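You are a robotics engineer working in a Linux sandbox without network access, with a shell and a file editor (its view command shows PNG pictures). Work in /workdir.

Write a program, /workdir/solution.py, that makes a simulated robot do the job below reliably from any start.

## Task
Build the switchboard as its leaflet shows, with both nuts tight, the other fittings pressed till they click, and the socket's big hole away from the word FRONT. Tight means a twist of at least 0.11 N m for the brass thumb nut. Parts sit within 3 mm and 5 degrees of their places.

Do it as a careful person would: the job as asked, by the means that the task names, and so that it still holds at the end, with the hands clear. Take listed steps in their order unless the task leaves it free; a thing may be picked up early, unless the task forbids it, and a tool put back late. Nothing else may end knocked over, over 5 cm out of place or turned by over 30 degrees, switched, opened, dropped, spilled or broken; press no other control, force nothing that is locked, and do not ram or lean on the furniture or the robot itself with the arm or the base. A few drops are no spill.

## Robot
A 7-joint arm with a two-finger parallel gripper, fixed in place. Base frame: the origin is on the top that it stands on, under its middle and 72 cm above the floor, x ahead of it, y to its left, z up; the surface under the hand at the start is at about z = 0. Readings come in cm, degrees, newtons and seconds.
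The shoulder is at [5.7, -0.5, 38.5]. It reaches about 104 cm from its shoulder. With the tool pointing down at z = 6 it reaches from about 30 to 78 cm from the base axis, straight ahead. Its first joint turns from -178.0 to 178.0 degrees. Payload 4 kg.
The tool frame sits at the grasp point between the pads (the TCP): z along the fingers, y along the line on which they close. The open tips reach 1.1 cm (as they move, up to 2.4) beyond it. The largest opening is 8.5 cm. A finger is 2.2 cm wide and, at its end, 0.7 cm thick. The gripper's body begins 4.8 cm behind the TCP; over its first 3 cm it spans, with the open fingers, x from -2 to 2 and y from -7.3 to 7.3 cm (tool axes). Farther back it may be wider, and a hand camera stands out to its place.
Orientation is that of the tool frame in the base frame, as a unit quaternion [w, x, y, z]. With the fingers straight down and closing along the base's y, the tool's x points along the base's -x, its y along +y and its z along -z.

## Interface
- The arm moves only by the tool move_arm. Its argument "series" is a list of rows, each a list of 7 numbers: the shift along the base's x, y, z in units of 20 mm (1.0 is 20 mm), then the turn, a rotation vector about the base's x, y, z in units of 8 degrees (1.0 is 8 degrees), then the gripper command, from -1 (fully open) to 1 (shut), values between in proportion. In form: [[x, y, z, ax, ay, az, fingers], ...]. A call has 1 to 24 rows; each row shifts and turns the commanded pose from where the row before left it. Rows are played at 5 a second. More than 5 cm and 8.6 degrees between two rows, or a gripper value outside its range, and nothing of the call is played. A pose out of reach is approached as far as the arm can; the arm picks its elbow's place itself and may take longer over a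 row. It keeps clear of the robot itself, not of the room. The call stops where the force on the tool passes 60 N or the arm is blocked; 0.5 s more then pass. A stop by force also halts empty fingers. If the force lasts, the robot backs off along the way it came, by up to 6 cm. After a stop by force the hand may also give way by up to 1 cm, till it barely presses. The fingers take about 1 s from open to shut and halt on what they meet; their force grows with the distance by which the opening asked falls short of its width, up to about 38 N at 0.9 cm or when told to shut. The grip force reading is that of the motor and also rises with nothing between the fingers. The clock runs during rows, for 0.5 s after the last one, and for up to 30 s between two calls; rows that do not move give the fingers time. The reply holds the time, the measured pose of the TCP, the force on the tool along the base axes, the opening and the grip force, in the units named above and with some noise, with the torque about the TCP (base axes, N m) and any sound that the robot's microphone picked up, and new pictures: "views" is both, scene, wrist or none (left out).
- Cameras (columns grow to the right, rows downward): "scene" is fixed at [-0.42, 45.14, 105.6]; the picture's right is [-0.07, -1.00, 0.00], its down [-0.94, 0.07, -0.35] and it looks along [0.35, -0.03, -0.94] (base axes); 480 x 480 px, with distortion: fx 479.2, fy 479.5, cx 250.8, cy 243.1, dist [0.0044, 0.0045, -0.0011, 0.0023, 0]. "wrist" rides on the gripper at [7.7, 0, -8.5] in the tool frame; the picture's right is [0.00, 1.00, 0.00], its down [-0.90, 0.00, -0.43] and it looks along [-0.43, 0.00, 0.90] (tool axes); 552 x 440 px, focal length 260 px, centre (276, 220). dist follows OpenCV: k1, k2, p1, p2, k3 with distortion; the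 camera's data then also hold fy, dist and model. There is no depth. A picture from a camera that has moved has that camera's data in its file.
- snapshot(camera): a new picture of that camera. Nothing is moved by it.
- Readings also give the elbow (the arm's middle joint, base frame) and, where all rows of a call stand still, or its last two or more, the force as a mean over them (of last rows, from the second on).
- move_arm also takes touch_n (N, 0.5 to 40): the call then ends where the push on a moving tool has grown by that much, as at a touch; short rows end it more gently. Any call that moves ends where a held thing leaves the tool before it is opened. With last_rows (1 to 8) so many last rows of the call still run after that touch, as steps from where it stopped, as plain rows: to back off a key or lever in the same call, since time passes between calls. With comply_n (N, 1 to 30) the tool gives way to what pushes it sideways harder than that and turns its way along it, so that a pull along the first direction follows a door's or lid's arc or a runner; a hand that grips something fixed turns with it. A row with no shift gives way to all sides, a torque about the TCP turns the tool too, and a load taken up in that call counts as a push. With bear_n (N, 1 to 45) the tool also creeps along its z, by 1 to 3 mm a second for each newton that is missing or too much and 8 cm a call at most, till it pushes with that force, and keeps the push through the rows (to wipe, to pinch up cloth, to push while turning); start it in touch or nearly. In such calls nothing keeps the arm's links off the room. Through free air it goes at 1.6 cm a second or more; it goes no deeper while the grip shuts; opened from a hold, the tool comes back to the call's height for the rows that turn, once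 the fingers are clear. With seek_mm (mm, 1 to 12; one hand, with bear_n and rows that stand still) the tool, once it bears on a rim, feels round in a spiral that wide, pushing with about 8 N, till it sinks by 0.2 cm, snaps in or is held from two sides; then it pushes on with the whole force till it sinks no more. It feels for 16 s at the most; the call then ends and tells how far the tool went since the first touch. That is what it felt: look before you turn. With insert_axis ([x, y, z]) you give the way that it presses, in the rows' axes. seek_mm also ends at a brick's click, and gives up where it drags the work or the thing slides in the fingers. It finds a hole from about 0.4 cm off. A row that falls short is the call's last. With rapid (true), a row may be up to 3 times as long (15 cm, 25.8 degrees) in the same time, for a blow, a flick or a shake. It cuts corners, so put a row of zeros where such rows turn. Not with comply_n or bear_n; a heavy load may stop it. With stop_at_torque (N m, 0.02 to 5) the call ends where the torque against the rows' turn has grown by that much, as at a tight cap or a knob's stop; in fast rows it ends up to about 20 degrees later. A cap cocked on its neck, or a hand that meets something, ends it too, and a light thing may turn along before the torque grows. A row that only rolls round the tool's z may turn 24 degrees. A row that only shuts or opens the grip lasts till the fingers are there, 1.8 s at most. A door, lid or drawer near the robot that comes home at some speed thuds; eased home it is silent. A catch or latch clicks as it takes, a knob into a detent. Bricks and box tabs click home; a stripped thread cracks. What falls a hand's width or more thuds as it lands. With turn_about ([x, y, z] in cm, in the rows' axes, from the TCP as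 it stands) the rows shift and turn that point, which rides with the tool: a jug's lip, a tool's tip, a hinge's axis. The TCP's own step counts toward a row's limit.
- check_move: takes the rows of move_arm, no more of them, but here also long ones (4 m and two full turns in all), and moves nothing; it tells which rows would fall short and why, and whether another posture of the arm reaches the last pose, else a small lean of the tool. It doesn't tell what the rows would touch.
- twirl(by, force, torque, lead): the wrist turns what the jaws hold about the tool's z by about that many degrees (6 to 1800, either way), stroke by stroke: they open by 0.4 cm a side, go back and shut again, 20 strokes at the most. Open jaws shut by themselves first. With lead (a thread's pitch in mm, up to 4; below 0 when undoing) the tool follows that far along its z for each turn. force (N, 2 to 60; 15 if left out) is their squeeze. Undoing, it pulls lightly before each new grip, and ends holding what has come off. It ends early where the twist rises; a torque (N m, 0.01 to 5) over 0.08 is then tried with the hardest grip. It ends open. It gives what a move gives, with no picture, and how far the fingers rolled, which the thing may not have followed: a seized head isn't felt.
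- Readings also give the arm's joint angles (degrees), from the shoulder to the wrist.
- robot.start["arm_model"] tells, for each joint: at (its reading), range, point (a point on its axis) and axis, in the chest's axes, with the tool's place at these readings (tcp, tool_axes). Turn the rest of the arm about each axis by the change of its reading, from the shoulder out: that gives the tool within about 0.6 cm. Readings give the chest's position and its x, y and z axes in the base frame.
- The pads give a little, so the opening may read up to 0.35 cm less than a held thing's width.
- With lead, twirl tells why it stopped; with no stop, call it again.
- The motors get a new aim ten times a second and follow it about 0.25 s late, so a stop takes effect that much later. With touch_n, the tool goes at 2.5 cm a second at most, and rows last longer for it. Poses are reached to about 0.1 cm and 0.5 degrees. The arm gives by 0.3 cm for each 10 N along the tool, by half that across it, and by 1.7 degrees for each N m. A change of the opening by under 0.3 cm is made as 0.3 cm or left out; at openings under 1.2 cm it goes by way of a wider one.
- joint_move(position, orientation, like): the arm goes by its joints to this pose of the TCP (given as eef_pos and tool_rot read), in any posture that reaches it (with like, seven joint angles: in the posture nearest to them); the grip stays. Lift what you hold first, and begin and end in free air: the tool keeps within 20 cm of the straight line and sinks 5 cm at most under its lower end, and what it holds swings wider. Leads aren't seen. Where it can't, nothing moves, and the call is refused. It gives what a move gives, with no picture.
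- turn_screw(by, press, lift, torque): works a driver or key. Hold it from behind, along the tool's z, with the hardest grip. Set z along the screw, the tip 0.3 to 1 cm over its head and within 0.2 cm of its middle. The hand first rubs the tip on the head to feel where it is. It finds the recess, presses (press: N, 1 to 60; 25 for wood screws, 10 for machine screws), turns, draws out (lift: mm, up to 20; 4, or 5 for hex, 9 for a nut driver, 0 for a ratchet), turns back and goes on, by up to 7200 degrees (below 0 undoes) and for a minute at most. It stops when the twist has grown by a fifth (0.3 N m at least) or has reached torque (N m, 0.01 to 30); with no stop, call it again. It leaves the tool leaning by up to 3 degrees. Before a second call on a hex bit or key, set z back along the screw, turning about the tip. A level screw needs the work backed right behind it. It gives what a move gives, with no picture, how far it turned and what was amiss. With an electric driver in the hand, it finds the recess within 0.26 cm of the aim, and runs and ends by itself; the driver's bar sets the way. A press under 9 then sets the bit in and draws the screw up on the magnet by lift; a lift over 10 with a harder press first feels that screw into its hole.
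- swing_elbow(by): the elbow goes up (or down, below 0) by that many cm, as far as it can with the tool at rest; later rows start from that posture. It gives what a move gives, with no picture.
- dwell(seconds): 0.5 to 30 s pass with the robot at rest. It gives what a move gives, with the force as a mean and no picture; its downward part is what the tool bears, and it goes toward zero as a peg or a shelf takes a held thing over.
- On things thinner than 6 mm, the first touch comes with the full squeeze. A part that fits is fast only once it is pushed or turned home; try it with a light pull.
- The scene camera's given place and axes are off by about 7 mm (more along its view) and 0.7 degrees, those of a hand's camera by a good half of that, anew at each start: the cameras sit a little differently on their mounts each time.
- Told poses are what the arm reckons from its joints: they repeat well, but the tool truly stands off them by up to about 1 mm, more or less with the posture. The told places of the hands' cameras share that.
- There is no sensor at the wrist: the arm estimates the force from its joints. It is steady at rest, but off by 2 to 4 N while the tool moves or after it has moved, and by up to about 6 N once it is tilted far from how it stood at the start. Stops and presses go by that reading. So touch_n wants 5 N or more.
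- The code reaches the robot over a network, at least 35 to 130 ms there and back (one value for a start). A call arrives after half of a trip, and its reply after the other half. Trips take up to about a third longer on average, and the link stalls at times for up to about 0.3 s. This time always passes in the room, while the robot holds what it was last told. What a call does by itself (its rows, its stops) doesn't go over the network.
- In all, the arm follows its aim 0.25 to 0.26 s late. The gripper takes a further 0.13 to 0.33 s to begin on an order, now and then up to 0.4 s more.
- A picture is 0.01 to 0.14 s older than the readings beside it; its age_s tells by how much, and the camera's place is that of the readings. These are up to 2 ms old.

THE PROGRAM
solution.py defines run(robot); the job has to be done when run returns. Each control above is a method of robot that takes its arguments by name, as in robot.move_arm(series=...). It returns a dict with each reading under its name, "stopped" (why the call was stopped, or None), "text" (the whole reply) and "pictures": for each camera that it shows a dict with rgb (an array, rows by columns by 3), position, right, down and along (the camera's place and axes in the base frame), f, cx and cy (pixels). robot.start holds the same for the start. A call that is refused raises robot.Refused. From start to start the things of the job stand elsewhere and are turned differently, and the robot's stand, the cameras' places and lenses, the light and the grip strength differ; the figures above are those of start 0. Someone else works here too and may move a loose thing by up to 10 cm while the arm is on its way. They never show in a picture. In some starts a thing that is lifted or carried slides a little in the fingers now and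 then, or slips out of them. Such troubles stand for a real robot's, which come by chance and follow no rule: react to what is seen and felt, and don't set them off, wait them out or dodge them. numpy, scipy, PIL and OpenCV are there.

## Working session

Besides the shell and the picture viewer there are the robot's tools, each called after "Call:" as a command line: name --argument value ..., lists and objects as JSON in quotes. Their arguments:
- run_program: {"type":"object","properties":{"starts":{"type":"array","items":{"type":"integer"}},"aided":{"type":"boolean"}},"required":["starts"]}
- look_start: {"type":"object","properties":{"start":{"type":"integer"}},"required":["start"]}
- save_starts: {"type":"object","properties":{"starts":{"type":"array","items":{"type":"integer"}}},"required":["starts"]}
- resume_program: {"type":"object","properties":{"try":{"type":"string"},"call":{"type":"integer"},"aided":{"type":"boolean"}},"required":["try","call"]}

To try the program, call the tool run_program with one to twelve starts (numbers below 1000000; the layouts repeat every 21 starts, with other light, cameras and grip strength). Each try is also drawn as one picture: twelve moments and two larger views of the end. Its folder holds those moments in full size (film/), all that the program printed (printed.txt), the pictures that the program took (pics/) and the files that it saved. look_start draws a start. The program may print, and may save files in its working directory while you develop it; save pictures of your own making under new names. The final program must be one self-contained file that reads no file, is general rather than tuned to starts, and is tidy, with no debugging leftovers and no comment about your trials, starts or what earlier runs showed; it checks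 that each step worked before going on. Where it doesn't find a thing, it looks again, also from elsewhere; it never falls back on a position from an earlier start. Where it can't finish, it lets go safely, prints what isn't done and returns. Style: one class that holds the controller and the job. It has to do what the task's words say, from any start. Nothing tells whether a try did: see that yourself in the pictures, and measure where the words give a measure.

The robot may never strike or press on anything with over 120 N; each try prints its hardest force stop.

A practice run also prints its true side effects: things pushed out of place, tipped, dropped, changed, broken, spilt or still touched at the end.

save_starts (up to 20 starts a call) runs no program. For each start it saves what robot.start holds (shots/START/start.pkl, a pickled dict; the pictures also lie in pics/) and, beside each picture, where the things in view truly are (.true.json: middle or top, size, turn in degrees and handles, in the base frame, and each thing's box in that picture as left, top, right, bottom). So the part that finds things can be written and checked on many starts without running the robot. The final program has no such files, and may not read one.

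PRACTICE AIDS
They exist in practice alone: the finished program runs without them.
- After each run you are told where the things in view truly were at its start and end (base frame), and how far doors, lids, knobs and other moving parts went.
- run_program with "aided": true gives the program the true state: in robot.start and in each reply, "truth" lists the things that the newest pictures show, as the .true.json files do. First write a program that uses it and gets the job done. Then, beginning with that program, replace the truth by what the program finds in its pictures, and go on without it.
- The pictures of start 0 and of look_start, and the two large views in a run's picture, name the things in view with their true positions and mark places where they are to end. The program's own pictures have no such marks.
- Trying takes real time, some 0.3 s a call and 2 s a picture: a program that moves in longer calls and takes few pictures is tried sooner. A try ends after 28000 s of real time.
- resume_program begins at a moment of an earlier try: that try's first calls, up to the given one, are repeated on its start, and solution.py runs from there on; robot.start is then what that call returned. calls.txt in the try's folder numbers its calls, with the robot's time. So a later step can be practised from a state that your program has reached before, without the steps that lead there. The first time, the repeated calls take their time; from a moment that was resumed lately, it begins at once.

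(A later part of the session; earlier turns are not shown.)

```bash
cd /workdir && cat src/e_search.py src/f_plan.py
```

```text
# ---------------------------------------------------------------------------------------------
# Searching the table

ON_TABLE = (1., 1., .02, .1, .1, 10.)
LIKELY, SURE = .6, .9
UPRIGHT = (0, 0, 0)
ON_SIDE = (0, 87, 0)


def plan_view(pictures, layers, centre, radius, height, cell, method=cv2.INTER_LINEAR):
    """Samples each picture's layer on a level square grid; NaN where the picture doesn't show it."""
    span = np.arange(-radius, radius + cell / 2, cell, dtype=np.float32)
    points = np.dstack([*np.meshgrid(span + centre[0], span + centre[1]), np.full((len(span),) * 2, height)])
    return points, np.array([sample(layer.astype(np.float32), project(picture, points), np.nan, method)
                             for picture, layer in zip(pictures, layers)])


def mean_known(values):
    known = ~np.isnan(values)
    return np.where(known, values, 0).sum(0) / np.maximum(known.sum(0), 1)


def best_views(pictures, masks, point, count=3):
    """The pictures, with their masks, that show a point from nearest."""
    near = [(scale_at(picture, point) * in_view(picture, point + 2.5 * np.array([X, -X, Y, -Y, 0 * Z])).mean() ** 2
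             * -(point - picture.camera[:3, 3])[2] / norm(point - picture.camera[:3, 3]) ** 2, index)
            for index, picture in enumerate(pictures)]
    near = sorted(near, reverse=True)
    chosen = [index for worth, index in near[:count] if worth > .25 * near[0][0]]
    return [pictures[index] for index in chosen], [masks[index] for index in chosen]


def find_long(kind, pictures, others, centre, radius, lift=0.):
    """Finds the base, the grid or the cover lying level at some height."""
    shape, cell = SHAPES[kind], .5
    colour = {'base': WHITE, 'grid': GREY, 'cover': BROWN}[kind]
    solids = np.flatnonzero(shape.colours == colour)
    masks = [unexplained(picture, others) for picture in pictures]
    layers = [np.where(mask, EVIDENCE[colour][picture.tone], np.nan) for picture, mask in zip(pictures, masks)]
    points, views = plan_view(pictures, layers, centre, radius + 16, lift + shape.high[solids, 2].max(), cell)
    evidence = mean_known(views).astype(np.float32)
    span = np.arange(-32, 32.1, 1 / 3) * cell
    local = np.dstack(np.meshgrid(span, span)).reshape(-1, 2)
    own = inside(local, shape.low[solids, :2] - 1e-3, shape.high[solids, :2] + 1e-3)
    around = inside(local, shape.low[solids, :2] - 1.5, shape.high[solids, :2] + 1.5) & ~own
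    pattern = (own / own.sum() - around / around.sum()).reshape(len(span), -1).astype(np.float32)
    yaws = range(0, 180, 4)
    turned = [cv2.warpAffine(pattern, cv2.getRotationMatrix2D((96, 96), -yaw, 1), pattern.shape) for yaw in yaws]
    fits = np.array([cv2.matchTemplate(evidence, cv2.blur(image, (3, 3))[::3, ::3].copy(), cv2.TM_CCORR)
                     for image in turned])
    best, points, found = fits.max(0), points[32:-32, 32:-32], []
    while len(found) < 5 and best.max() > 0 and not any(thing.trust > SURE for thing in found):
        peak = np.unravel_index(best.argmax(), best.shape)
        best[norm(points - points[peak], axis=2) < 10] = 0
        yaw = yaws[fits[:, peak[0], peak[1]].argmax()]
        views = best_views(pictures, masks, points[peak], 4)
        if views[0]:
            thing = match(*views, [new_thing(kind, level(*points[peak][:2], lift, yaw + flip + change))
                                   for flip in (0, 180)[:1 + (kind == 'grid')] for change in (-3, -1.5, 0, 1.5, 3)], 1.2)[0]
            fit_edges(views[0], [thing], ON_TABLE, others)
            found.append(appraise(*views, thing))
    return max(found, key=lambda thing: thing.trust, default=None)


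def find_spots(pictures, masks, centre, radius, lift=0.):
    """The middles of small patches that are not table in any picture and have table round them."""
    cell = .3
    layers = [np.where(mask, FOREIGN[picture.tone], np.nan) for picture, mask in zip(pictures, masks)]
    points, views = plan_view(pictures, layers, centre, radius + 6, lift + .8, cell)
    least = np.fmin.reduce(views, 0)
    solid = np.nan_to_num(least + mean_known(views)).astype(np.float32) / 2
    distance = norm(np.indices((37, 37)) - 18, axis=0) * cell
    ring = ((distance > 4.2) & (distance < 5.4)).astype(np.float32)
    blob = cv2.GaussianBlur(solid, (0, 0), 2) + cv2.GaussianBlur(solid, (0, 0), 5)
    bare = cv2.filter2D(np.where(np.isnan(least), .5, 1 - least).astype(np.float32), -1, ring / ring.sum())
    peaks = (blob == cv2.dilate(blob, np.ones((11, 11), np.uint8))) & (blob > .5) & (bare > .5)
    return [point for point in points[peaks] if norm(point[:2] - centre[:2]) <= radius]


def poses_to_try(kind, tumbled):
    """The tilts in which a part can lie, each with the turns about the vertical that look different."""
    half, full = range(0, 180, 15), range(0, 360, 15)
    if kind in ROUND:
        return [(UPRIGHT, [0])] + [((90, 0, 0), full)] * tumbled + [((180, 0, 0), [0])] * (tumbled and kind == 'knob')
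    if kind in NARROW:
        return [(ON_SIDE, full), (UPRIGHT, half)] + [((84, 0, 0), full), ((180, 0, 0), half)] * tumbled
    upright = {'terminal': half, 'regulator': range(0, 90, 15), 'socket': full}[kind]
    side = 90 if kind == 'terminal' else 85
    return [(UPRIGHT, upright)] + [((side, 0, 0), full), ((0, side, 0), full), ((180, 0, 0), half)] * tumbled


def read_face(pictures, thing):
    """Tells an upright socket, and which way it faces, from the regulator by its three holes."""
    holes = np.array([(0, 1.1, 3.6), (-.95, -.7, 3.6), (.95, -.7, 3.6)])
    face = np.array([(x, y, 3.6) for x in np.linspace(-1.8, 1.8, 7) for y in np.linspace(-1.8, 1.8, 7)])
    turns = [thing.pose @ level(0, 0, 0, yaw) for yaw in (0, 90, 180, 270)]
    plain = [np.median(np.nan_to_num(brightness(picture, apply(thing.pose, face)), nan=5)) for picture in pictures]
    depth = [mean_known(np.array([tone - brightness(picture, apply(frame, holes))
                                  for picture, tone in zip(pictures, plain)])).min() for frame in turns]
    if max(depth) > .3:
        return new_thing('socket', turns[int(np.argmax(depth))])
    return new_thing('regulator', thing.pose)


def lettering(pictures, base, side):
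    """How much darker the base's board is where the word FRONT would be on this side; NaN if out of sight."""
    strip = np.array([(x, side * y, 1.2) for x in np.linspace(-1.2, 1.2, 13) for y in (3.2, 3.45, 3.7)])
    darkness = []
    for picture in pictures:
        word, left, right = (brightness(picture, apply(base.pose, strip + X * x)).mean() for x in (0, -3, 3))
        if not hidden(apply(base.pose, strip + Z * .05), picture.camera[:3, 3], base).any():
            darkness.append(np.fmin(left, right) - word)
    return np.fmax.reduce(darkness + [np.nan])


def stands_at(things, thing):
    """Whether one of some things stands where this one does."""
    return any(norm(middle_of(thing) - middle_of(other)) < 2 for other in things)


def merit(thing):
    return thing.score * (thing.agreement + 1)


def identify(pictures, masks, others, point, kinds, tumbled=False, lift=0.):
    """Tells which of some kinds of part lies at a point, and how; None if none does."""
    pictures, masks = best_views(pictures, masks, point)
    if not pictures:
        return None
    _, (tones,) = plan_view(pictures[:1], [np.where(masks[0], pictures[0].tone, 0)], point, 2.6, point[2], .2,
                            cv2.INTER_NEAREST)
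    present = (EVIDENCE[:, np.nan_to_num(tones).astype(int)] > .4).sum((1, 2)) * .04 > .6
    guesses = [new_thing(kind, level(*point[:2], lift, yaw) @ resting(kind, tilt))
               for kind in kinds if present[SHAPES[kind].colours[int(kind in NARROW + WIDE)]]
               for tilt, yaws in poses_to_try(kind, tumbled) for yaw in yaws]
    if not guesses:
        return None
    guesses = match(pictures[:2], masks, guesses, 2.)
    if appraise(pictures, masks, guesses[0]).quality < .1 or guesses[0].crowding > .5:
        return None
    finalists = []
    for guess in guesses[:16]:
        if len(finalists) < 5 and not any(guess.kind == other.kind and norm(guess.pose[:3, 2] - other.pose[:3, 2]) < .4
                                          for other in finalists):
            finalists.append(guess)
    for index, guess in enumerate(finalists):
        fit_edges(pictures, [guess], ON_TABLE, others, reaches=(3, 2, 2))
        if guess.kind in WIDE and guess.pose[2, 2] > .9:
            guess = finalists[index] = read_face(pictures, guess)
            fit_edges(pictures, [guess], ON_TABLE, others, reaches=(2,))
        appraise(pictures, masks, guess)
    return max(finalists, key=merit)

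# ---------------------------------------------------------------------------------------------
# The room for the hand. For each of some heights, a map tells over which cells of the table a
# camera has looked through to bare wood; above such a ray nothing stands.

CELL, MAP_CENTRE, MAP_RADIUS = .5, np.array([30., 5.]), 100
HEIGHTS = np.array([0, 1, 2, 3, 4.5, 6, 8, 10, 12, 15, 18, 22, 27, 70])


def blank_map():
    """What is taken for granted: near the robot, nothing is higher than a leaflet."""
    cells = np.dstack(np.meshgrid(*[np.arange(-MAP_RADIUS, MAP_RADIUS + CELL / 2, CELL)] * 2)) + MAP_CENTRE
    free = np.zeros((len(HEIGHTS) - 1, *cells.shape[:2]), np.uint8)
    free[-1] = norm(cells - SHOULDER[:2], axis=2) < 60
    return free


def cell_of(points):
    return (points[..., :2] - MAP_CENTRE + MAP_RADIUS) / CELL


def carve(free, picture, things):
    """Adds to the map what a picture shows; known things count as table, as they are avoided by their shapes."""
    bare = (cv2.blur(FOREIGN[picture.tone], (3, 3)) < .5) | ~unexplained(picture, things, 3)
    _, (view,) = plan_view([picture], [bare & picture.clear], MAP_CENTRE, MAP_RADIUS, 0, CELL)
    view = cv2.medianBlur((view > .5).astype(np.uint8), 3)
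    _, labels, stats, _ = cv2.connectedComponentsWithStats(cv2.erode(view, np.ones((5, 5), np.uint8)))
    large = (stats[:, cv2.CC_STAT_AREA] > 120 / CELL ** 2)[labels] & (labels > 0)
    view &= cv2.dilate(large.astype(np.uint8), np.ones((9, 9), np.uint8))
    eye = picture.camera[:3, 3]
    for index in np.flatnonzero(HEIGHTS[:-1] < eye[2] - 5):
        scale = 1 - HEIGHTS[index] / eye[2]
        free[index:] |= cv2.warpAffine(view, np.c_[np.eye(2) * scale, cell_of(eye) * (1 - scale)], view.shape)


def distances_of(free):
    """For each cell and height, the distance to the nearest cell that may rise above that height."""
    return np.dstack([cv2.distanceTransform(layer, cv2.DIST_L2, 5) * CELL - CELL / 2 for layer in free])


def room_at(points, distances, things):
    """The distance from each point to the nearest obstacle of the map or known thing."""
    cells = np.clip(np.rint(cell_of(points)).astype(int), 0, len(distances) - 1)
    above = np.maximum(points[..., 2:] - HEIGHTS[1:], 0).astype(np.float32)
    beside = distances[cells[..., 1], cells[..., 0]]
    room = np.sqrt((beside * beside + above * above).min(-1))
    for thing in things:
        shape = thing.shape
        near = norm(points - middle_of(thing), axis=-1) < norm(shape.size) / 2 + 8
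        local = apply(inv(thing.pose), points[near])
        boxes = zip(shape.low, shape.high) if thing.kind == 'base' else [(shape.low.min(0), shape.high.max(0))]
        for low, high in boxes:
            room[near] = np.minimum(room[near], norm(local - np.clip(local, low, high), axis=1))
    return room


def part_balls(part, hold):
    """Small balls, in the tool frame, on the outline of a part that is held."""
    shape = part.shape
    spans = [np.linspace(-size / 2, size / 2, 2 + int(size / 4)) for size in shape.size]
    points = apply(hold, np.array(list(product(*spans))) + shape.middle)
    return np.c_[points, np.full(len(points), .2)]


def stand_room(points):
    """The distance from each point to the plate of the robot's stand, less the margin that the robot keeps."""
    outside = np.maximum(STAND[0] - points, points - STAND[1])
    return norm(np.maximum(outside, 0), axis=-1) + np.minimum(outside.max(-1), 0) - 1.4


def clearance(tools, opening, distances, things, load=np.zeros((0, 4))):
    """For each pose, the least distance of the hand, its load and the forearm from anything but the table."""
    balls = np.vstack([hand_balls(opening), load])
    wrist, elbow = forearm(tools)
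    points = np.hstack([carried(tools, balls[:, :3]), *[(wrist + (elbow - wrist) * k)[:, None] for k in (.2, .4, .6)]])
    radii = np.r_[balls[:, 3], 4.7, 4.7, 4.7]
    return np.minimum(room_at(points, distances, things) - radii, 3 * (stand_room(points) - radii)).min(1)


def posture_cost(joints, path, distances):
    """The cost of what the arm's joints do along a path; 50 and more means that it twists up or touches something."""
    angles, places = postures(joints, path)
    elbows = np.array([places[:, 2] + (places[:, 4] - places[:, 2]) * k for k in (0, .25, .5)])
    room = np.minimum(room_at(elbows, distances, []), elbows[..., 2]).min(0) - 6
    low, high = np.minimum(JOINT_COMFORT[0], angles[0] - 4), np.maximum(JOINT_COMFORT[1], angles[0] + 4)
    excess = np.maximum(low - angles, angles - high)
    return (squeeze_cost(room - min(room[0] - 1, 0), 3).max() + 60 * (excess > 0).any()
            + np.maximum(excess[:, [0, 2, 4, 5, 6]] + 12, 0).max())


def squeeze_cost(room, comfort=1.5):
    """The cost of coming this near to something; 50 and more means touching it."""
    return 6 * np.maximum(comfort - room, 0) + np.maximum(-room, 0) * 60 + 50 * (room < 0)


# ---------------------------------------------------------------------------------------------
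# The leaflet, and the ways to take each part

LEAFLET = [('terminal', 0), ('grid', 0), ('nut', -STUD_X), ('nut', STUD_X),
           ('rocker', -4 * SLOT), ('rocker', -3 * SLOT), ('rocker', -2 * SLOT), ('regulator', -.5 * SLOT),
           ('indicator', SLOT), ('socket', 2.5 * SLOT), ('charger', 4 * SLOT), ('cover', 0), ('knob', -.5 * SLOT)]


def handling(seat, mouth, hover, floor, spins, grips, lean=16, presser=0.):
    """How a part is fitted.

    seat, mouth, hover: the heights of its underside when home, when it meets the rim of its place and
    when it is lined up; floor: how far over its underside the finger tips have to stay; spins: the turns
    that leave it the same; grips: (closing axis, point between the pads, width), the first being the one
    it is fitted with; lean: how far the hand may then lean; presser: the opening that presses it home.
    """
    return SimpleNamespace(**locals())


def module_handling(slots, spins, presser=0.):
    grips = [(Y, (.25, 0, 3.), 4.5), (X, (0, 0, 3.), slots * (SLOT - .05))] + [(Z, (0, 0, 1.85), 3.7)] * (presser == 0)
    return handling(GRID_TOP - BODY, GRID_TOP, 9.5, 2.45, spins, grips, presser=presser)


ONE_WAY, TWO_WAYS, ANY_WAY = (0,), (0, 180), tuple(range(0, 360, 30))
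HANDLING = {
    'terminal': handling(FLOOR, FLOOR + .7, 8.2, .7, TWO_WAYS,
                         [(X, (0, 0, 1.25), 5.4), (Y, (0, 0, 1.), 2.2), (Z, (0, 0, .75), 1.5)], lean=8),
    'grid': handling(RIM, STUD_TOP, 8.6, .08, ONE_WAY, [(X, (SLOT, 0, .68), SLOT + .24), (Y, (0, 0, .68), 5.5)]),
    'nut': handling(STUD_TOP - .55, STUD_TOP, 8.5, .12, ANY_WAY, [(Y, (0, 0, .75), 2.08)]),
    **{kind: module_handling(1, TWO_WAYS) for kind in NARROW},
    'regulator': module_handling(2, TWO_WAYS, presser=2.),
    'socket': module_handling(2, ONE_WAY),
    'cover': handling(GRID_TOP, FACE_TOP, 9.8, .2, TWO_WAYS,
                      [(Y, (0, 0, 1.), 5.8), (Y, (0, 2.62, 1.), .56)], lean=8, presser=4.75),
    'knob': handling(FACE_TOP, 8.9, 10., .4, ANY_WAY, [(Y, (0, 0, 1.15), 2.8)]),
}
PITCHES = (0, 8, -8, 16, -16, 24, -24, 33, -33, 42, -42, 50, -50, 58, -58, 66, -66)
STAND_OFF = 7.


def family_of(kind):
    """The kinds that look like this one unless their faces show."""
    return next((family for family in (('rocker', 'indicator'), WIDE) if kind in family), (kind,))


def rests_of(kind):
    """The tilts in which a part may be set down, with the quarter turns that they lack to upright."""
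    side = 87 if kind in NARROW + WIDE else 90
    lying = [((side, 0, 0), 1), ((-side, 0, 0), 1), ((0, side, 0), 1), ((0, -side, 0), 1), ((180, 0, 0), 2)]
    return [(UPRIGHT, 0)] + lying * (kind not in LONG)


def opening_for(width, skew=0):
    return min(OPEN, width + 1.6 + abs(skew) / 15)


def grasp_pose(point, closing, width, pitch, floor):
    """The tool's pose with a point between its pads and no corner of the finger tips under a floor."""
    down = closing * closing[2] - Z
    along = turn(closing * pitch) @ down / norm(down)
    across = np.cross(closing, along)
    rise, sine, cosine = max(point[2] - floor, .05), abs(across[2]), abs(along[2])
    inset = min(1.1, .5 * rise / (sine + 1e-9))
    depth = min(.8, (rise - inset * sine) / cosine)
    tips = point + along * depth + across * np.sign(across[2]) * (1.1 - inset)
    return pose(np.c_[across, closing, along], tips - along * tip_reach(width))


def grasps_of(part):
    """The ways to take a part as it lies.

    hold is its pose in the tool frame once gripped; final tells whether it can be fitted so.
    """
    way, grasps = HANDLING[part.kind], []
    skews = (0,) if part.kind in ROUND + LONG else (0, 12, -12)
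    for spin, (index, (axis, anchor, width)), sign in product(way.spins, enumerate(way.grips), (1, -1)):
        frame = part.pose @ level(0, 0, 0, spin)
        point, closing = apply(frame, anchor), frame[:3, :3] @ axis * sign
        if abs(closing[2]) > .45 or (part.kind in ROUND and sign < 0):
            continue
        lowest = max(apply(frame, part.shape.corners)[:, 2].min(), 0)
        for pitch in PITCHES:
            final = index == 0 and frame[2, 2] > .9 and abs(pitch) <= way.lean
            if final:
                tool = frame @ grasp_pose(np.array(anchor), axis * sign, width, pitch, way.floor)
            else:
                tool = grasp_pose(point, closing, width, pitch, lowest + .12)
            hold = inv(tool) @ frame
            for skew in skews[:1 if final else 3]:
                skewed = level(*point, skew) @ level(*-point) @ tool if skew else tool
                grasps.append(SimpleNamespace(tool=skewed, hold=hold, width=width, final=final, pitch=pitch, skew=skew,
                                              opening=opening_for(width, skew)))
    return grasps


def backed_off(tool, distance=STAND_OFF):
    return shifted(tool, -distance * tool[:3, 2])


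def rest_costs(kind, holds, opening):
    """For each hold and each tilt of rests_of, the cost of setting a part down so."""
    costs = []
    for tilt, quarters in rests_of(kind):
        tools = resting(kind, tilt) @ inv(holds)
        lean = np.degrees(np.arccos(np.clip(-tools[:, 2, 2], -1, 1)))
        possible = (np.abs(tools[:, 2, 1]) < .2) & (lean < 73) & (table_room(tools, opening) > .6)
        costs.append(np.where(possible, 100 * (1 + quarters) + lean ** 2 / 250, np.inf))
    return np.array(costs).T
```

```bash
cd /workdir && sed -n 1,370p src/g_job.py
```

```text
# ---------------------------------------------------------------------------------------------
# The controller and the job

ATTEMPTS = 8
ASSEMBLY_SPREAD = (.3, .3, .06, .05, .05, .6)
HOLD_SPREAD = (.15, .06, .2, .4, 3., .6)


class SwitchboardBuilder:
    """Surveys the table, then fetches, lines up and fits the parts in the leaflet's order.

    A step that goes wrong raises a RuntimeError; the hand is then freed and the step begun again.
    """

    def __init__(self, robot):
        self.robot = robot
        self.reply = robot.start
        self.aim = self.tool = self.measured_pose()
        self.opening = OPEN
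        self.lens, self.wood = np.eye(4), None
        self.free = blank_map()
        self.distances = distances_of(self.free)
        self.base = self.grid = self.held = self.grasp = self.lost = None
        self.loose, self.hints, self.decoys, self.blocks = [], [], [], []
        self.refused = np.zeros((0, 4, 4))
        self.steps = list(LEAFLET)
        self.module_widths = []
        self.clicked = False

    # ----- Talking to the robot

    def measured_pose(self):
        w, x, y, z = self.reply['tool_rot']
        return pose(Rotation.from_quat([x, y, z, w]).as_matrix(), self.reply['eef_pos'])

    def call(self, control, **arguments):
        """Runs a control, and notes where the tool is, what was heard and whether the part is still held."""
        self.reply = getattr(self.robot, control)(**arguments)
        self.tool = self.measured_pose()
        text = self.reply['text']
        self.clicked |= any(line.startswith('heard') and ('snap' in line or 'click' in line) for line in text.split('\n'))
        if self.reply['stopped'] or 'out of reach' in text or control != 'move_arm' or 'bear_n' in arguments:
            self.aim = self.tool
        if self.held:
            self.held.pose = self.tool @ self.grasp.hold
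            if self.reply['grip_width'] < .5 * self.grasp.width or 'left the tool' in (self.reply['stopped'] or ''):
                self.lost, self.held = self.held, None
                raise RuntimeError(f'the {self.lost.kind} slipped out of the fingers')
        return not self.reply['stopped'] and 'out of reach' not in text

    def rows_to(self, path, step=4.9, angle=8.5):
        rows, start = [], self.aim
        fingers = float(np.clip(1 - 2 * self.opening / OPEN, -1, 1))
        for end, length in zip(path, np.broadcast_to(step, len(path))):
            shift, rotation = end[:3, 3] - start[:3, 3], turn_between(start, end)
            count = int(np.ceil(max(norm(shift) / length, norm(rotation) / angle, 1e-6)))
            rows += [[*(shift / count / 2).tolist(), *(rotation / count / 8).tolist(), fingers]] * count
            start = end
        return rows

    def move(self, path, step=4.9, rest=0, look=False, **guards):
        """Moves the tool along some poses and rests for some rows; tells whether it got to the end."""
        rows = self.rows_to([*path, *[path[-1]] * (3 if look else rest)], step if np.isscalar(step) else
                            [*step, *[1] * (3 if look else rest)])
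        self.aim = path[-1]
        for first in range(0, len(rows), 24):
            views = {'views': 'wrist'} if look and first + 24 >= len(rows) else {}
            if not self.call('move_arm', series=rows[first:first + 24], **views, **guards):
                return False
        return True

    def set_fingers(self, opening):
        self.opening = opening
        self.move([self.aim], rest=2)

    def settle(self, goal):
        """Brings the tool's measured pose, not just its aim, to a goal."""
        self.move([goal], step=1.2, rest=2)
        if not within(self.tool, shifted(goal, Z * (self.tool - goal)[2, 3]), .03, .2):
            self.move([goal @ inv(self.tool) @ self.aim], step=1.2, rest=2)

    def picture(self):
        """The picture of the last call, or else a new one."""
        if 'wrist' not in self.reply.get('pictures', {}):
            self.move([self.aim], look=True)
        return develop(self.reply['pictures']['wrist'], self.tool, self.reply['grip_width'], self.lens, self.wood)

    def in_reach(self, path):
        picked = np.unique(np.linspace(0, len(path) - 1, 22).round().astype(int))
        rows = self.rows_to([path[index] for index in picked], 99, 179)
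        return 'every row is in reach' in self.robot.check_move(series=rows)['text']

    # ----- Getting about

    def assembly(self):
        return [member for root in (self.base, self.grid) if root for member in [root, *root.riders]]

    def scenery(self, but=None):
        return [thing for thing in self.assembly() + self.loose if thing is not but]

    def room(self, tools, opening, but=None, load=np.zeros((0, 4))):
        return clearance(tools, opening, self.distances, self.scenery(but) + self.blocks, load)

    def room_on(self, path):
        """The room along a path for the hand as it is now, with the table counted in."""
        load = part_balls(self.held, self.grasp.hold) if self.held else np.zeros((0, 4))
        opening = self.grasp.width if self.held else max(self.opening, self.reply['grip_width'])
        lowest = np.minimum(table_room(path, opening), carried(path, load[:, :3])[..., 2].min(1, initial=99))
        return np.minimum(self.room(path, opening, load=load), np.minimum(lowest, path[:, 2, 3] - 2) + .5)

    def effort(self, tools):
        """The strain of some poses, raised near those that have turned out to be out of reach."""
        apart = norm((tools[:, None] - self.refused) * [1.6, 1.6, 1.6, .25], axis=(2, 3))
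        return strain(tools) + 80 * np.exp(-apart).sum(1)

    def whereabouts(self):
        """The aim in polar terms, with the twist counted as far round as the joints have gone."""
        here, joints = polar(self.aim[None])[0], self.reply['joint angles']
        here[5] += 360 * round((joints[4] + joints[6] - here[5]) / 360)
        return here

    def routes(self, goal):
        """The best ways to a pose in polar terms, with the room along them: up, perhaps inwards, over and down."""
        ends = np.array([self.whereabouts(), goal])
        pulls = [np.outer(which, pull) for which in ((1, 0), (0, 1), (1, 1))
                 for pull in ((0, -10), (0, -22), (9, -14), (-9, -14), (0, 8))]
        highest, options, routes = ends[:, 2].max(), [], []
        for floor, rise, pair in product((0, highest), (0, 3, 7, 13, 24), [np.zeros((2, 2)), *pulls]):
            tops = ends.copy()
            tops[:, 2] = np.minimum(np.maximum(ends[:, 2], floor) + rise, max(highest, 36))
            corners = np.array([ends[0], tops[0], *(tops + np.c_[pair, np.zeros((2, 4))]), tops[1], ends[1]])
            options.append((norm(np.diff(corners[:, :3], axis=0), axis=1).sum() / 4, corners))
        for length, corners in sorted(options, key=lambda option: option[0]):
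            if len(routes) > 2 and length > routes[0][0] + 4:
                break
            path = trace(corners)
            room = self.room_on(path)
            away = norm(path[:, None, :3, 3] - path[[0, -1], :3, 3], axis=2)
            lack = np.minimum((room[[0, -1]] + .25 * away).min(1), 2.5) - room
            cost = length + 10 * (np.maximum(lack, 0) ** 2).sum() + 100 * (strain(path[1:]) >= 50).sum()
            routes = sorted(routes + [(cost, path, room)], key=lambda route: route[0])
        return [route[1:] for route in routes[:12] if route[0] < routes[0][0] + 40]

    def raise_elbow(self):
        """Brings the elbow back up when it has drifted aside, unless that would straighten the wrist."""
        sunk = forearm(self.aim[None])[1][0, 2] - self.reply['elbow'][2]
        if sunk > 2 and droop(self.aim[None])[0] > 15 and self.reply['joint angles'][5] > 0:
            self.call('swing_elbow', by=40)

    def unwind(self):
        """Brings the arm into its plain posture, high over the table; tells whether it was out of it."""
        _, _, swivel, _, roll, bend, _ = self.reply['joint angles']
        if max(abs(swivel), abs(roll)) < 12 and bend > 25:
            return False
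        azimuth, *_, twist = self.whereabouts()
        azimuth = np.clip(azimuth, -85, 85)
        if self.follow_route(from_polar(np.array([[azimuth, 40, 28, 0, 0, np.clip(twist, -120, 120)]]))[0]):
            self.call('swing_elbow', by=40)
            return True
        self.move(self.routes(np.array([azimuth, 28, 31, 0, -29, twist]))[0][0])
        x, y, z, w = Rotation.from_matrix(self.aim[:3, :3]).as_quat()
        with suppress(self.robot.Refused):
            self.call('joint_move', position=self.aim[:3, 3].tolist(), orientation=[w, x, y, z],
                      like=[float(angle) for angle in (azimuth, 8, 0, 128, 0, 15, wrap(twist))])
        return True

    def follow_route(self, goal, then=(), look=False):
        """Takes the best route that suits the arm's joints as they are; tells whether there is one."""
        routes = self.routes(polar(goal[None])[0])
        costs = []
        for path, _ in routes:
            if min(costs, default=np.inf) > len(costs) or len(costs) < 3:
                costs.append(posture_cost(self.reply['joint angles'], np.array([*path, *then]), self.distances))
        for index in np.argsort(costs + np.arange(len(costs)))[:3]:
            path, room = routes[index]
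            if costs[index] < 50 and self.in_reach([*path, *then]):
                if not self.move(path, np.where(room < 1.5, 2.5, 4.9), look=look):
                    raise RuntimeError('the arm was stopped on its way')
                return True
        return False

    def travel(self, goal, then=(), look=False):
        """Goes round the obstacles to a pose from which some further poses are in reach; tells whether it could."""
        self.raise_elbow()
        if self.follow_route(goal, then, look) or (self.unwind() and self.follow_route(goal, then, look)):
            return True
        self.refused = np.array([*self.refused, [goal, *then][bool(then)]])
        return False

    def look_from(self, eye, point, heading=None):
        """Takes a picture of a point from as near to an eye's place, and to a heading, as there is room."""
        tools, costs = [], []
        inward = (SHOULDER - point) * [1, 1, 0] / norm((SHOULDER - point)[:2])
        for turned, pitch, rise, pull in product(range(0, 360, 30), (0, 20, 40, 60), (0, 7, 15), (0, 8, 18, 30, -10)):
            axes = tool_axes(turned, pitch)
            place = eye + Z * rise + inward * pull
            ray = (point - place) @ axes
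            if ray[2] > 0 and -.55 < ray[0] / ray[2] < .1 and abs(ray[1]) < .6 * ray[2]:
                tools.append(pose(axes, place - axes @ CAMERA))
                costs.append(rise + 1.5 * abs(pull) + (0 if heading is None else abs(wrap(turned - heading)) / 8))
        tools = np.array(tools)
        costs += (squeeze_cost(np.minimum(self.room(tools, OPEN), tools[:, 2, 3] - 9), 3)
                  + norm((polar(tools) - self.whereabouts())[:, 3:], axis=1) / 40)
        self.opening = OPEN
        for _ in range(8):
            if self.travel(tools[(costs + self.effort(tools)).argmin()], look=True):
                return self.picture()
        raise RuntimeError('a view is out of reach')

    # ----- Finding the parts

    def survey(self):
        """Looks over the table from an outer and an inner arc, measures the base and lists the parts."""
        scene = self.robot.start['pictures']['scene']
        middle = bearing(scene['position'] - scene['along'] * scene['position'][2] / scene['along'][2] - SHOULDER)
        azimuths = np.linspace(max(middle - 62, -92), min(middle + 54, 92), 4)
        if self.whereabouts()[0] > azimuths.mean():
            azimuths = azimuths[::-1]
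        self.move([shifted(self.aim, Z * max(0, 33 - self.aim[2, 3]))])
        pictures = []
        for radius, height, pitch, arc in ((47, 44, 33, azimuths), (36, 41, 5, azimuths[::-1])):
            for azimuth in arc:
                axes = tool_axes(azimuth, pitch)
                eye = SHOULDER * [1, 1, 0] + turn(Z * azimuth) @ [radius, 0, height]
                goal = polar(pose(axes, eye - axes @ CAMERA)[None])[0]
                self.move(trace(np.array([self.whereabouts(), goal])), look=True)
                pictures.append(self.picture())
        self.wood = table_tone(np.vstack([tones_of(picture.rgb)[::2, ::2] for picture in pictures]))
        pictures = [develop(picture.shot, picture.tool, picture.opening, self.lens, self.wood) for picture in pictures]
        long_parts = []
        for kind in LONG:
            long_parts += filter(None, [find_long(kind, pictures, long_parts, SHOULDER + 20 * X, 62)])
        long_parts = [part for part in long_parts if part.trust > LIKELY / 2]
        if not long_parts or long_parts[0].kind != 'base':
            raise RuntimeError('the base is not in sight')
        self.base, *self.loose = long_parts
        self.calibrate(pictures, (5, 4, 3, 2))
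        self.update_map(pictures)
        pictures += self.study_base()
        self.calibrate(pictures, (4, 3, 2, 2))
        self.take_stock(pictures[:8], SHOULDER, 95)

    def calibrate(self, pictures, reaches):
        """Finds how the camera sits on the hand, from the edges of the long parts."""
        self.lens = fit_edges(pictures, self.scenery(), ON_TABLE, reaches=reaches, lens=self.lens)
        for picture in pictures:
            mount(picture, self.lens)

    def update_map(self, pictures):
        for picture in pictures:
            carve(self.free, picture, self.scenery())
        self.distances = distances_of(self.free)

    def study_base(self):
        """Looks at the base from both sides, and turns its frame so that FRONT is at the front."""
        pictures = []
        for attempt in range(3):
            frame = self.base.pose
            ends = sorted((1, -1), key=lambda end: -self.aim[:3, 0] @ frame[:3, 0] * end)
            for end, side in zip(ends, (1, -1) if attempt % 2 else (-1, 1)):
                eye = apply(frame, [5 * end, (7 + 2 * attempt) * side, 23])
                pictures.append(self.look_from(eye, middle_of(self.base), bearing(frame[:3, 0] * end)))
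            self.follow_assembly(pictures[-2:])
            front, back = np.nan_to_num([lettering(pictures, self.base, side) for side in (-1, 1)], nan=.17)
            if abs(front - back) > .1:
                if back > front:
                    self.base.pose = self.base.pose @ level(0, 0, 0, 180)
                return pictures
        raise RuntimeError('the word FRONT is not in sight')

    def missing(self, kind):
        """How many parts of a kind's family are still needed but not found."""
        family = family_of(kind)
        return sum(step[0] in family for step in self.steps) - sum(part.kind in family for part in self.loose)

    def on_table(self, point):
        """Whether bare table has been seen next to a point that the arm can get to."""
        column, row = np.rint(cell_of(point)).astype(int)
        return abs(bearing(point - SHOULDER)) < 110 and self.free[0, max(row - 9, 0):row + 10, max(column - 9, 0):column + 10].sum() > 40

    def take_stock(self, pictures, centre, radius, tumbled=False):
        """Adds the missing parts that some pictures show near a place; doubtful ones are kept as hints."""
        found = [find_long(kind, pictures, self.scenery(), centre, min(radius, 60))
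                 for kind in LONG[1:] if self.missing(kind) > 0]
        kinds = [kind for kind in HANDLING if kind not in LONG and self.missing(kind) > 0]
        if kinds:
            self.update_map(pictures)
            masks = [unexplained(picture, self.scenery()) for picture in pictures]
            found += [identify(pictures, masks, self.scenery(), spot, kinds, tumbled)
                      for spot in find_spots(pictures, masks, centre, radius) if self.on_table(spot)]
        for part in sorted(filter(None, found), key=lambda part: -part.trust):
            if not stands_at(self.loose, part) and (part.trust > SURE or not stands_at(self.decoys, part)):
                if part.trust > LIKELY and self.missing(part.kind) > 0:
                    self.loose.append(part)
                elif part.trust > 0:
                    self.hints.append(part)
        self.update_map(pictures)

    def forget(self, part):
        self.loose = [other for other in self.loose if other is not part]

    def candidates(self, kind):
        """The loose parts that may be of a kind, likeliest and nearest first."""
        parts = [part for part in self.loose if part.kind == kind or (part.kind in family_of(kind) and part.pose[2, 2] < .9)]
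        return sorted(parts, key=lambda part: (part.kind != kind, part.pose[2, 2] < .9,
                                               norm(middle_of(part) - self.aim[:3, 3])))

    def search(self, kind):
        """Looks for a part where it was lost, then at doubtful spots, then all over the table."""
        family = family_of(kind)
        if self.missing(kind) <= 0:
            self.hints = [part for part in self.loose if part.kind in family] + self.hints
            self.loose = [part for part in self.loose if part.kind not in family]
        leads = [*filter(None, [self.lost]), *[hint for hint in self.hints if hint.kind in family][:3]]
        self.lost, self.hints = None, [hint for hint in self.hints if hint.kind not in family]
        places = [middle_of(part) * [1, 1, 0] for part in leads]
        middle, first = bearing(middle_of(self.base) - SHOULDER), [*places, self.aim[:3, 3]][0]
        sweep = [SHOULDER * [1, 1, 0] + turn(Z * azimuth) @ X * radius
                 for radius, spacing in ((24, 40), (50, 26), (75, 20))
                 for azimuth in np.arange(middle - 80, middle + 81, spacing) if abs(azimuth) < 102]
        missing = self.missing(kind)
        for place in places + sorted(filter(self.on_table, sweep), key=lambda place: norm(place - first)):
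            across = turn(Z * bearing(place - SHOULDER)) @ Y
            pictures = [self.look_from(place + 28 * Z + side * across, place) for side in (-7, 7)]
            self.follow_assembly(pictures)
            self.take_stock(pictures, place, 24, tumbled=True)
            if self.missing(kind) < missing and self.candidates(kind):
                return
        if not self.candidates(kind):
            raise RuntimeError(f'the {kind} is not in sight')

    def recognise(self, part):
        """Measures a part from close by; if it isn't there any more, looks round it and returns None."""
        pictures, others = [self.picture()], self.scenery(but=part)
        masks = [unexplained(pictures[0], others)]
        self.forget(part)
        seen = new_thing(part.kind, part.pose)
        fit_edges(pictures, [seen], ON_TABLE, others, reaches=(7, 4, 3, 2))
        appraise(pictures, masks, seen)
        if part.kind in LONG:
            seen.trust = seen.agreement + min(seen.quality, .6) - seen.crowding
        else:
            rival = identify(pictures, masks, others, middle_of(part), family_of(part.kind), bool(seen.trust < LIKELY))
            if rival and (seen.trust < LIKELY or merit(rival) > merit(seen) * 1.03 or rival.kind != seen.kind):
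                seen = rival
        if seen.trust > LIKELY - .2 * (part.kind == 'nut'):
            self.loose.append(seen)
            return seen
        self.decoys.append(part)
        missing = self.missing(part.kind)
        self.take_stock(pictures, middle_of(part), 14)
        self.lost = part if self.missing(part.kind) == missing else None
        return None

    def follow_assembly(self, pictures):
        """Measures the base and the grid anew, as they slide a little under the work; tells whether they are there."""
        roots = [root for root in (self.base, self.grid) if root]
        before = [root.pose for root in roots]
        fit_edges(pictures, roots, ASSEMBLY_SPREAD, [self.held] if self.held else [], reaches=(5, 3, 2))
        there = max(root.agreement for root in roots) > .35
        for root, old in zip(roots, before):
            new = level(*root.pose[:2, 3], RIM * (root is self.grid), bearing(root.pose[:3, 0])) if there else old
            move_thing(root, new @ inv(root.pose))
        return there

    # ----- Taking and setting down

    def seats(self, kind, x, hold):
        """The tool's poses that put a part, held so, home."""
```

```bash
cd /workdir && sed -n 371,710p src/g_job.py
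```

```text
        carrier = self.base if kind in ('terminal', 'grid', 'nut') else self.grid
        home = carrier.pose @ level(x, 0, HANDLING[kind].seat - carrier.pose[2, 3])
        return np.array([home @ level(0, 0, 0, spin) for spin in HANDLING[kind].spins]) @ inv(hold)

    def seat_costs(self, kind, seats, opening):
        way = HANDLING[kind]
        high = level(0, 0, way.hover - way.seat + 2) @ seats
        return (np.maximum(self.effort(seats), strain(high))
                + squeeze_cost(clearance(seats, opening, self.distances, []), 2))

    def plan_grasp(self, part, x):
        """The best way to take a part: so that it can be fitted, else so that it can be set down better."""
        grasps = grasps_of(part)
        tools = np.array([grasp.tool for grasp in grasps])
        holds = np.array([grasp.hold for grasp in grasps])
        starts = np.array([backed_off(tool) for tool in tools])
        costs = np.maximum(self.effort(tools), strain(starts))
        costs[(costs >= 50) | (table_room(tools, OPEN) < .6)] = np.inf
        costs += ([grasp.pitch ** 2 / 250 + abs(grasp.skew) for grasp in grasps]
                  + norm((polar(starts) - self.whereabouts())[:, 3:], axis=1) / 30)
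        onward = rest_costs(part.kind, holds, OPEN).min(1)
        for index in np.flatnonzero(costs < np.inf):
            grasp = grasps[index]
            if grasp.final:
                cost = self.seat_costs(part.kind, self.seats(part.kind, x, grasp.hold), grasp.opening).min()
                grasp.final = cost < 50
                onward[index] = cost if grasp.final else onward[index]
        costs += onward
        best = None
        for index in np.argsort(costs)[:150]:
            if costs[index] == np.inf or (best and costs[index] >= best.cost):
                break
            grasp = grasps[index]
            approach = np.array([backed_off(grasp.tool, gap) for gap in (0, 2, 4.5, STAND_OFF)])
            room = self.room(approach, grasp.opening, part).min()
            grasp.cost = costs[index] + squeeze_cost(room) + 150 * (room < -.2)
            if not best or grasp.cost < best.cost:
                best = grasp
        return best

    def fetch(self, kind, x):
        """Ends with a part of a kind held so that it can be fitted."""
        for _ in range(24):
            if self.lost or not self.candidates(kind):
                self.search(kind)
            part = self.candidates(kind)[0]
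            grasp = self.plan_grasp(part, x)
            if not grasp:
                raise RuntimeError(f'the {kind} is out of reach')
            self.opening = grasp.opening
            if not self.travel(backed_off(grasp.tool), then=[grasp.tool], look=True):
                continue
            part = self.recognise(part)
            if not any(part is other for other in self.candidates(kind)):
                continue
            grasp = self.plan_grasp(part, x)
            near = grasp and within(self.aim, backed_off(grasp.tool), 3.5, 25)
            if near and self.in_reach([backed_off(grasp.tool, 5), grasp.tool]) and self.take(part, grasp):
                if grasp.final:
                    return
                self.set_down(x)
        raise RuntimeError(f'the {kind} could not be taken')

    def take(self, part, grasp):
        """Closes the fingers on a part and lifts it; tells whether they hold what was expected."""
        self.opening = grasp.opening
        self.move([backed_off(grasp.tool, 5)], step=2.5)
        if not self.move([grasp.tool], step=.5, touch_n=10) and not within(self.tool, grasp.tool, .3, 3):
            raise RuntimeError(f'the fingers met something on the way to the {part.kind}')
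        self.set_fingers(0)
        width = self.reply['grip_width']
        across = (part.kind == 'regulator' and grasp.final and self.module_widths
                  and width > np.median(self.module_widths) + .055)
        if across or not -.4 < width - grasp.width < .25:
            part.pose = part.pose @ level(0, 0, 0, 90 * bool(across))
            self.let_go(grasp.opening)
            return False
        if part.kind in NARROW and grasp.final:
            self.module_widths.append(width)
        error = inv(self.tool) @ grasp.tool
        grasp.hold = shifted(grasp.hold, error[:3, 3] * [1, 0, 1])
        self.forget(part)
        self.held, self.grasp = part, grasp
        raised = shifted(self.aim, .8 * Z)
        self.move([raised, backed_off(raised, 2.5 / max(-raised[2, 2], .6))], step=1.5)
        return True

    def let_go(self, opening):
        """Opens the fingers and draws them back."""
        self.held = None
        self.set_fingers(opening)
        self.move([shifted(backed_off(self.aim, 4), 1.5 * Z)], step=2)

    def plan_set_down(self, x):
        """Where to set the held part down: on bare table, upright if it can be, and so that it is easy to take again."""
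        part, hold, opening = self.held, self.grasp.hold, opening_for(self.grasp.width)
        spots = np.array([SHOULDER * [1, 1, 0] + turn(Z * azimuth) @ X * radius
                          for radius in range(30, 68, 5) for azimuth in range(-90, 91, 5)])
        room = room_at(spots + 2 * Z, self.distances, self.scenery() + self.blocks)
        costs = (norm(spots - middle_of(part), axis=1) + norm(spots - middle_of(self.base), axis=1)) / 12
        costs += 3 * np.maximum(9 - room, 0)
        chosen = [index for index in np.argsort(costs) if room[index] > 3.5][:60 if part.kind in LONG else 25]
        rest_cost = rest_costs(part.kind, hold[None], opening)[0]
        tilt, quarters = rests_of(part.kind)[rest_cost.argmin()]
        frames = np.array([level(*spots[index], yaw) @ resting(part.kind, tilt)
                           for index in chosen for yaw in range(0, 360, 20)])
        tools = frames @ inv(hold)
        starts = np.array([backed_off(tool, 5) for tool in tools])
        room = np.minimum(self.room(tools, opening, load=part_balls(part, hold)), self.room(starts, opening))
        costs = (np.repeat(costs[chosen], 18) + np.maximum(self.effort(tools), strain(starts)) + squeeze_cost(room, 2.5)
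                 + norm((polar(tools) - self.whereabouts())[:, 3:], axis=1) / 40)
        options = []
        for index in np.argsort(costs)[:12]:
            onward = self.plan_grasp(new_thing(part.kind, frames[index]), x)
            options.append((costs[index] + (onward.cost if onward else 999), index))
            if onward and onward.cost < 100 * quarters + 20 + 12 * (quarters > 0):
                break
        return tools[min(options)[1]]

    def set_down(self, x):
        """Sets the held part down on the table, and notes where it stands."""
        part = self.held
        for _ in range(12):
            place = self.plan_set_down(x)
            if not self.travel(shifted(place, 2.5 * Z), then=[place, backed_off(place, 5)]):
                continue
            self.move([shifted(place, -.1 * Z)], step=.4, touch_n=7)
            if (self.tool - place)[2, 3] < 1.2:
                part.pose = place @ self.grasp.hold
                self.loose.append(part)
                self.let_go(opening_for(self.grasp.width))
                return
            self.blocks.append(new_thing('socket', level(*middle_of(part)[:2])))
            self.move([shifted(self.aim, 3 * Z)], step=1.5)
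        raise RuntimeError(f'there is no place to set the {part.kind} down')

    # ----- Fitting

    def measure_hold(self, picture):
        """Measures how the part sits in the fingers; tells whether it could."""
        guesses = []
        for slide, pitch in product((0, .4, .9), (0, 9, -9)):
            pivot = self.tool @ pose(position=Z * (tip_reach(self.grasp.width) - .4))
            guess = new_thing(self.held.kind, pivot @ pose(turn(Y * pitch), Z * slide) @ inv(pivot) @ self.held.pose)
            fit_edges([picture], [guess], HOLD_SPREAD, axes=self.tool[:3, :3], reaches=(5, 3, 2))
            guesses.append(guess)
            if guesses[0].agreement > .55:
                break
        best = max(guesses, key=lambda guess: guess.agreement + .08 * (guess is guesses[0]))
        self.held.pose, self.grasp.hold = best.pose, inv(self.tool) @ best.pose
        return best.agreement > .2

    def line_up(self, kind, x):
        """Brings the held part over its place, by what the camera shows of both; returns the tool's pose at home."""
        way = HANDLING[kind]
        lift = Z * (way.hover - way.seat)
        seats = self.seats(kind, x, self.grasp.hold)
        for _ in seats:
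            seat = seats[(self.seat_costs(kind, seats, self.grasp.opening)
                          + np.abs(polar(seats)[:, 5] - self.whereabouts()[5]) / 40).argmin()]
            if self.travel(shifted(seat, lift), then=[seat], look=True):
                break
        else:
            raise RuntimeError(f'the place of the {kind} is out of reach')
        for _ in range(4):
            picture = self.picture()
            if not self.measure_hold(picture):
                raise RuntimeError(f'the {kind} has shifted in the fingers')
            if not self.follow_assembly([picture]):
                self.find_assembly(picture)
            seats = self.seats(kind, x, self.grasp.hold)
            seat = min(seats, key=lambda seat: difference(seat, self.tool)[1])
            if -seat[2, 2] < np.cos(np.radians(way.lean + 14)):
                raise RuntimeError(f'the {kind} has turned in the fingers')
            if within(self.tool, shifted(seat, lift), .5, 2.5):
                return seat
            if within(self.tool, shifted(seat, lift), 2, 30):
                self.move([shifted(seat, lift)], step=1.2, look=True)
            elif not self.travel(shifted(seat, lift), then=[seat], look=True):
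                break
        raise RuntimeError(f'the {kind} could not be lined up')

    def find_assembly(self, picture):
        """Finds the base after it has been moved, and carries over what is on it."""
        self.move([shifted(self.aim, 14 * Z)], look=True)
        pictures, before = [self.picture()], self.base.pose
        guesses = [new_thing('base', before @ level(x, y, 0, yaw))
                   for x, y, yaw in product(range(-8, 9, 8), range(-8, 9, 8), range(-30, 31, 5))]
        masks = [unexplained(pictures[0], [self.held] if self.held else [])]
        best = max((match(pictures, masks, guesses[k:k + 13], 5)[0] for k in range(0, len(guesses), 13)),
                   key=lambda guess: guess.score)
        for root in filter(None, (self.base, self.grid)):
            move_thing(root, best.pose @ inv(before))
        if not (self.follow_assembly(pictures) and self.follow_assembly(pictures)):
            raise RuntimeError('the base is not where it was')

    def insert(self, kind, seat):
        """Lowers the part into its place, feeling for it if it meets the rim."""
        way = HANDLING[kind]
        gap = way.mouth - way.seat
        above = shifted(seat, Z * (gap + .35))
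        if kind == 'terminal':
            self.move([shifted(seat, Z * (self.tool - seat)[2, 3])], step=1.2)
            if not self.move([above], step=.5, touch_n=10):
                raise RuntimeError('something is in the way of the terminal block')
        self.settle(above)
        self.move([shifted(self.aim, -Z * (gap + .5))], step=.25, touch_n=7)
        if (self.tool - seat)[2, 3] > .6 * gap:
            self.move([self.aim], rest=2, bear_n=10, seek_mm=4, insert_axis=[0, 0, -1])
        if (self.tool - seat)[2, 3] > .6 * gap:
            self.move([shifted(self.aim, Z * (way.hover - way.mouth))], step=.8)
            return False
        return True

    def push(self, force, depth):
        """Pushes down till the force is there, then eases off."""
        start = self.aim
        self.move([shifted(start, -Z * depth)], step=.15, touch_n=force)
        reached = self.tool
        self.move([shifted(reached, Z * .05)], rest=1)
        return reached

    def press_home(self, kind, seat):
        """Presses a part till it clicks: first in the grip, then with the finger tips on top of it."""
        way, part = HANDLING[kind], self.held
        if not self.clicked:
            self.push(20, (self.tool - seat)[2, 3] + 1.3)
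        home = seat @ self.grasp.hold
        self.let_go(self.grasp.width + 1.2)
        part.pose = home
        top = part.shape.size[2] if kind != 'regulator' else 3.6
        axes = seat[:3, :3]
        contact = pose(axes, apply(home, Z * (top + 1.1 * abs(axes[2, 0]))) - axes[:, 2] * tip_reach(way.presser))
        for force in (30, 40):
            if self.clicked:
                return True
            self.opening = way.presser
            self.move([shifted(contact, Z * 3.4)], rest=4)
            self.move([shifted(contact, -Z * .1)], step=.4, touch_n=6)
            self.push(force, (self.tool - contact)[2, 3] + 2)
            self.move([shifted(contact, Z * 4)], step=1.5)
        return self.clicked

    def tighten(self, seat):
        """Lets the nut sit on its stud, and twirls it down till it is tight."""
        middle = apply(self.tool @ self.grasp.hold, [0, 0, 0])
        self.held = None
        self.set_fingers(self.grasp.width + .9)
        axes = tool_axes(bearing(seat[:3, 0]))
        self.settle(pose(axes, middle + Z * (.2 + tip_reach(self.grasp.width))))
        for _ in range(5):
            self.call('twirl', by=1800, force=15, lead=.7, torque=.2)
            if self.reply['stopped']:
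                break
        tight = 'rose to the torque' in (self.reply['stopped'] or '')
        sunk = middle[2] + .2 + tip_reach(self.grasp.width) - self.tool[2, 3]
        self.let_go(self.grasp.width + 1.2)
        return tight and sunk > .2

    def fit(self, kind, x):
        """Fits the held part and adds it to the assembly."""
        part = self.held
        self.clicked = False
        for _ in range(3):
            seat = self.line_up(kind, x)
            if self.insert(kind, seat):
                break
        else:
            raise RuntimeError(f'the {kind} does not go in')
        if kind == 'grid':
            if (self.tool - seat)[2, 3] > .3:
                raise RuntimeError('the grid does not go down')
            self.let_go(self.grasp.width + 1.2)
            self.grid = part
            part.pose = self.base.pose @ level(0, 0, RIM)
            return
        if not (self.tighten(seat) if kind == 'nut' else self.press_home(kind, seat)):
            self.lost = part
            raise RuntimeError(f'the {kind} is not fast')
        if kind == 'nut':
            part.pose = self.base.pose @ level(x, 0, GRID_TOP)
        (self.base if kind in ('terminal', 'nut') else self.grid).riders.append(part)

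    # ----- The job

    def free_hand(self, x=0):
        """Lifts the hand out of whatever it was doing, and sets down what it holds."""
        if self.aim[2, 3] < 13:
            self.move([shifted(backed_off(self.aim, 0 if self.held else 3), 3 * Z)], step=.5, touch_n=25)
        if self.held:
            self.set_down(x)

    def complete(self, kind, x):
        """Fetches and fits one part, beginning again after each setback."""
        for attempt in range(ATTEMPTS):
            if attempt % 3 == 0:
                self.refused = self.refused[:0]
            try:
                if attempt:
                    self.free_hand(x)
                self.fetch(kind, x)
                self.fit(kind, x)
                return
            except (RuntimeError, self.robot.Refused) as error:
                print(f'Setback: {error}.')
        raise RuntimeError(f'the {kind} could not be fitted')

    def withdraw(self):
        """Leaves the hand empty and clear of the work."""
        try:
            self.free_hand()
        except (RuntimeError, self.robot.Refused) as error:
            print(f'Setback: {error}.')
        if self.held:
            self.held = None
            self.move([shifted(self.aim, -Z * self.aim[2, 3])], step=.5, touch_n=7)
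            self.let_go(opening_for(self.grasp.width))
        azimuth = np.clip(self.whereabouts()[0], -80, 80)
        for place in from_polar(np.array([[azimuth, radius, 28, 0, 0, 0] for radius in (42, 36, 50)])):
            if self.travel(place):
                return

    def build(self):
        try:
            self.survey()
            while self.steps:
                self.complete(*self.steps[0])
                self.steps.pop(0)
            print('The switchboard is built.')
        except (RuntimeError, self.robot.Refused) as error:
            print(f'Stopped, as {error}. Not fitted: {", ".join(kind for kind, _ in self.steps)}.')
        self.withdraw()


def run(robot):
    SwitchboardBuilder(robot).build()
```

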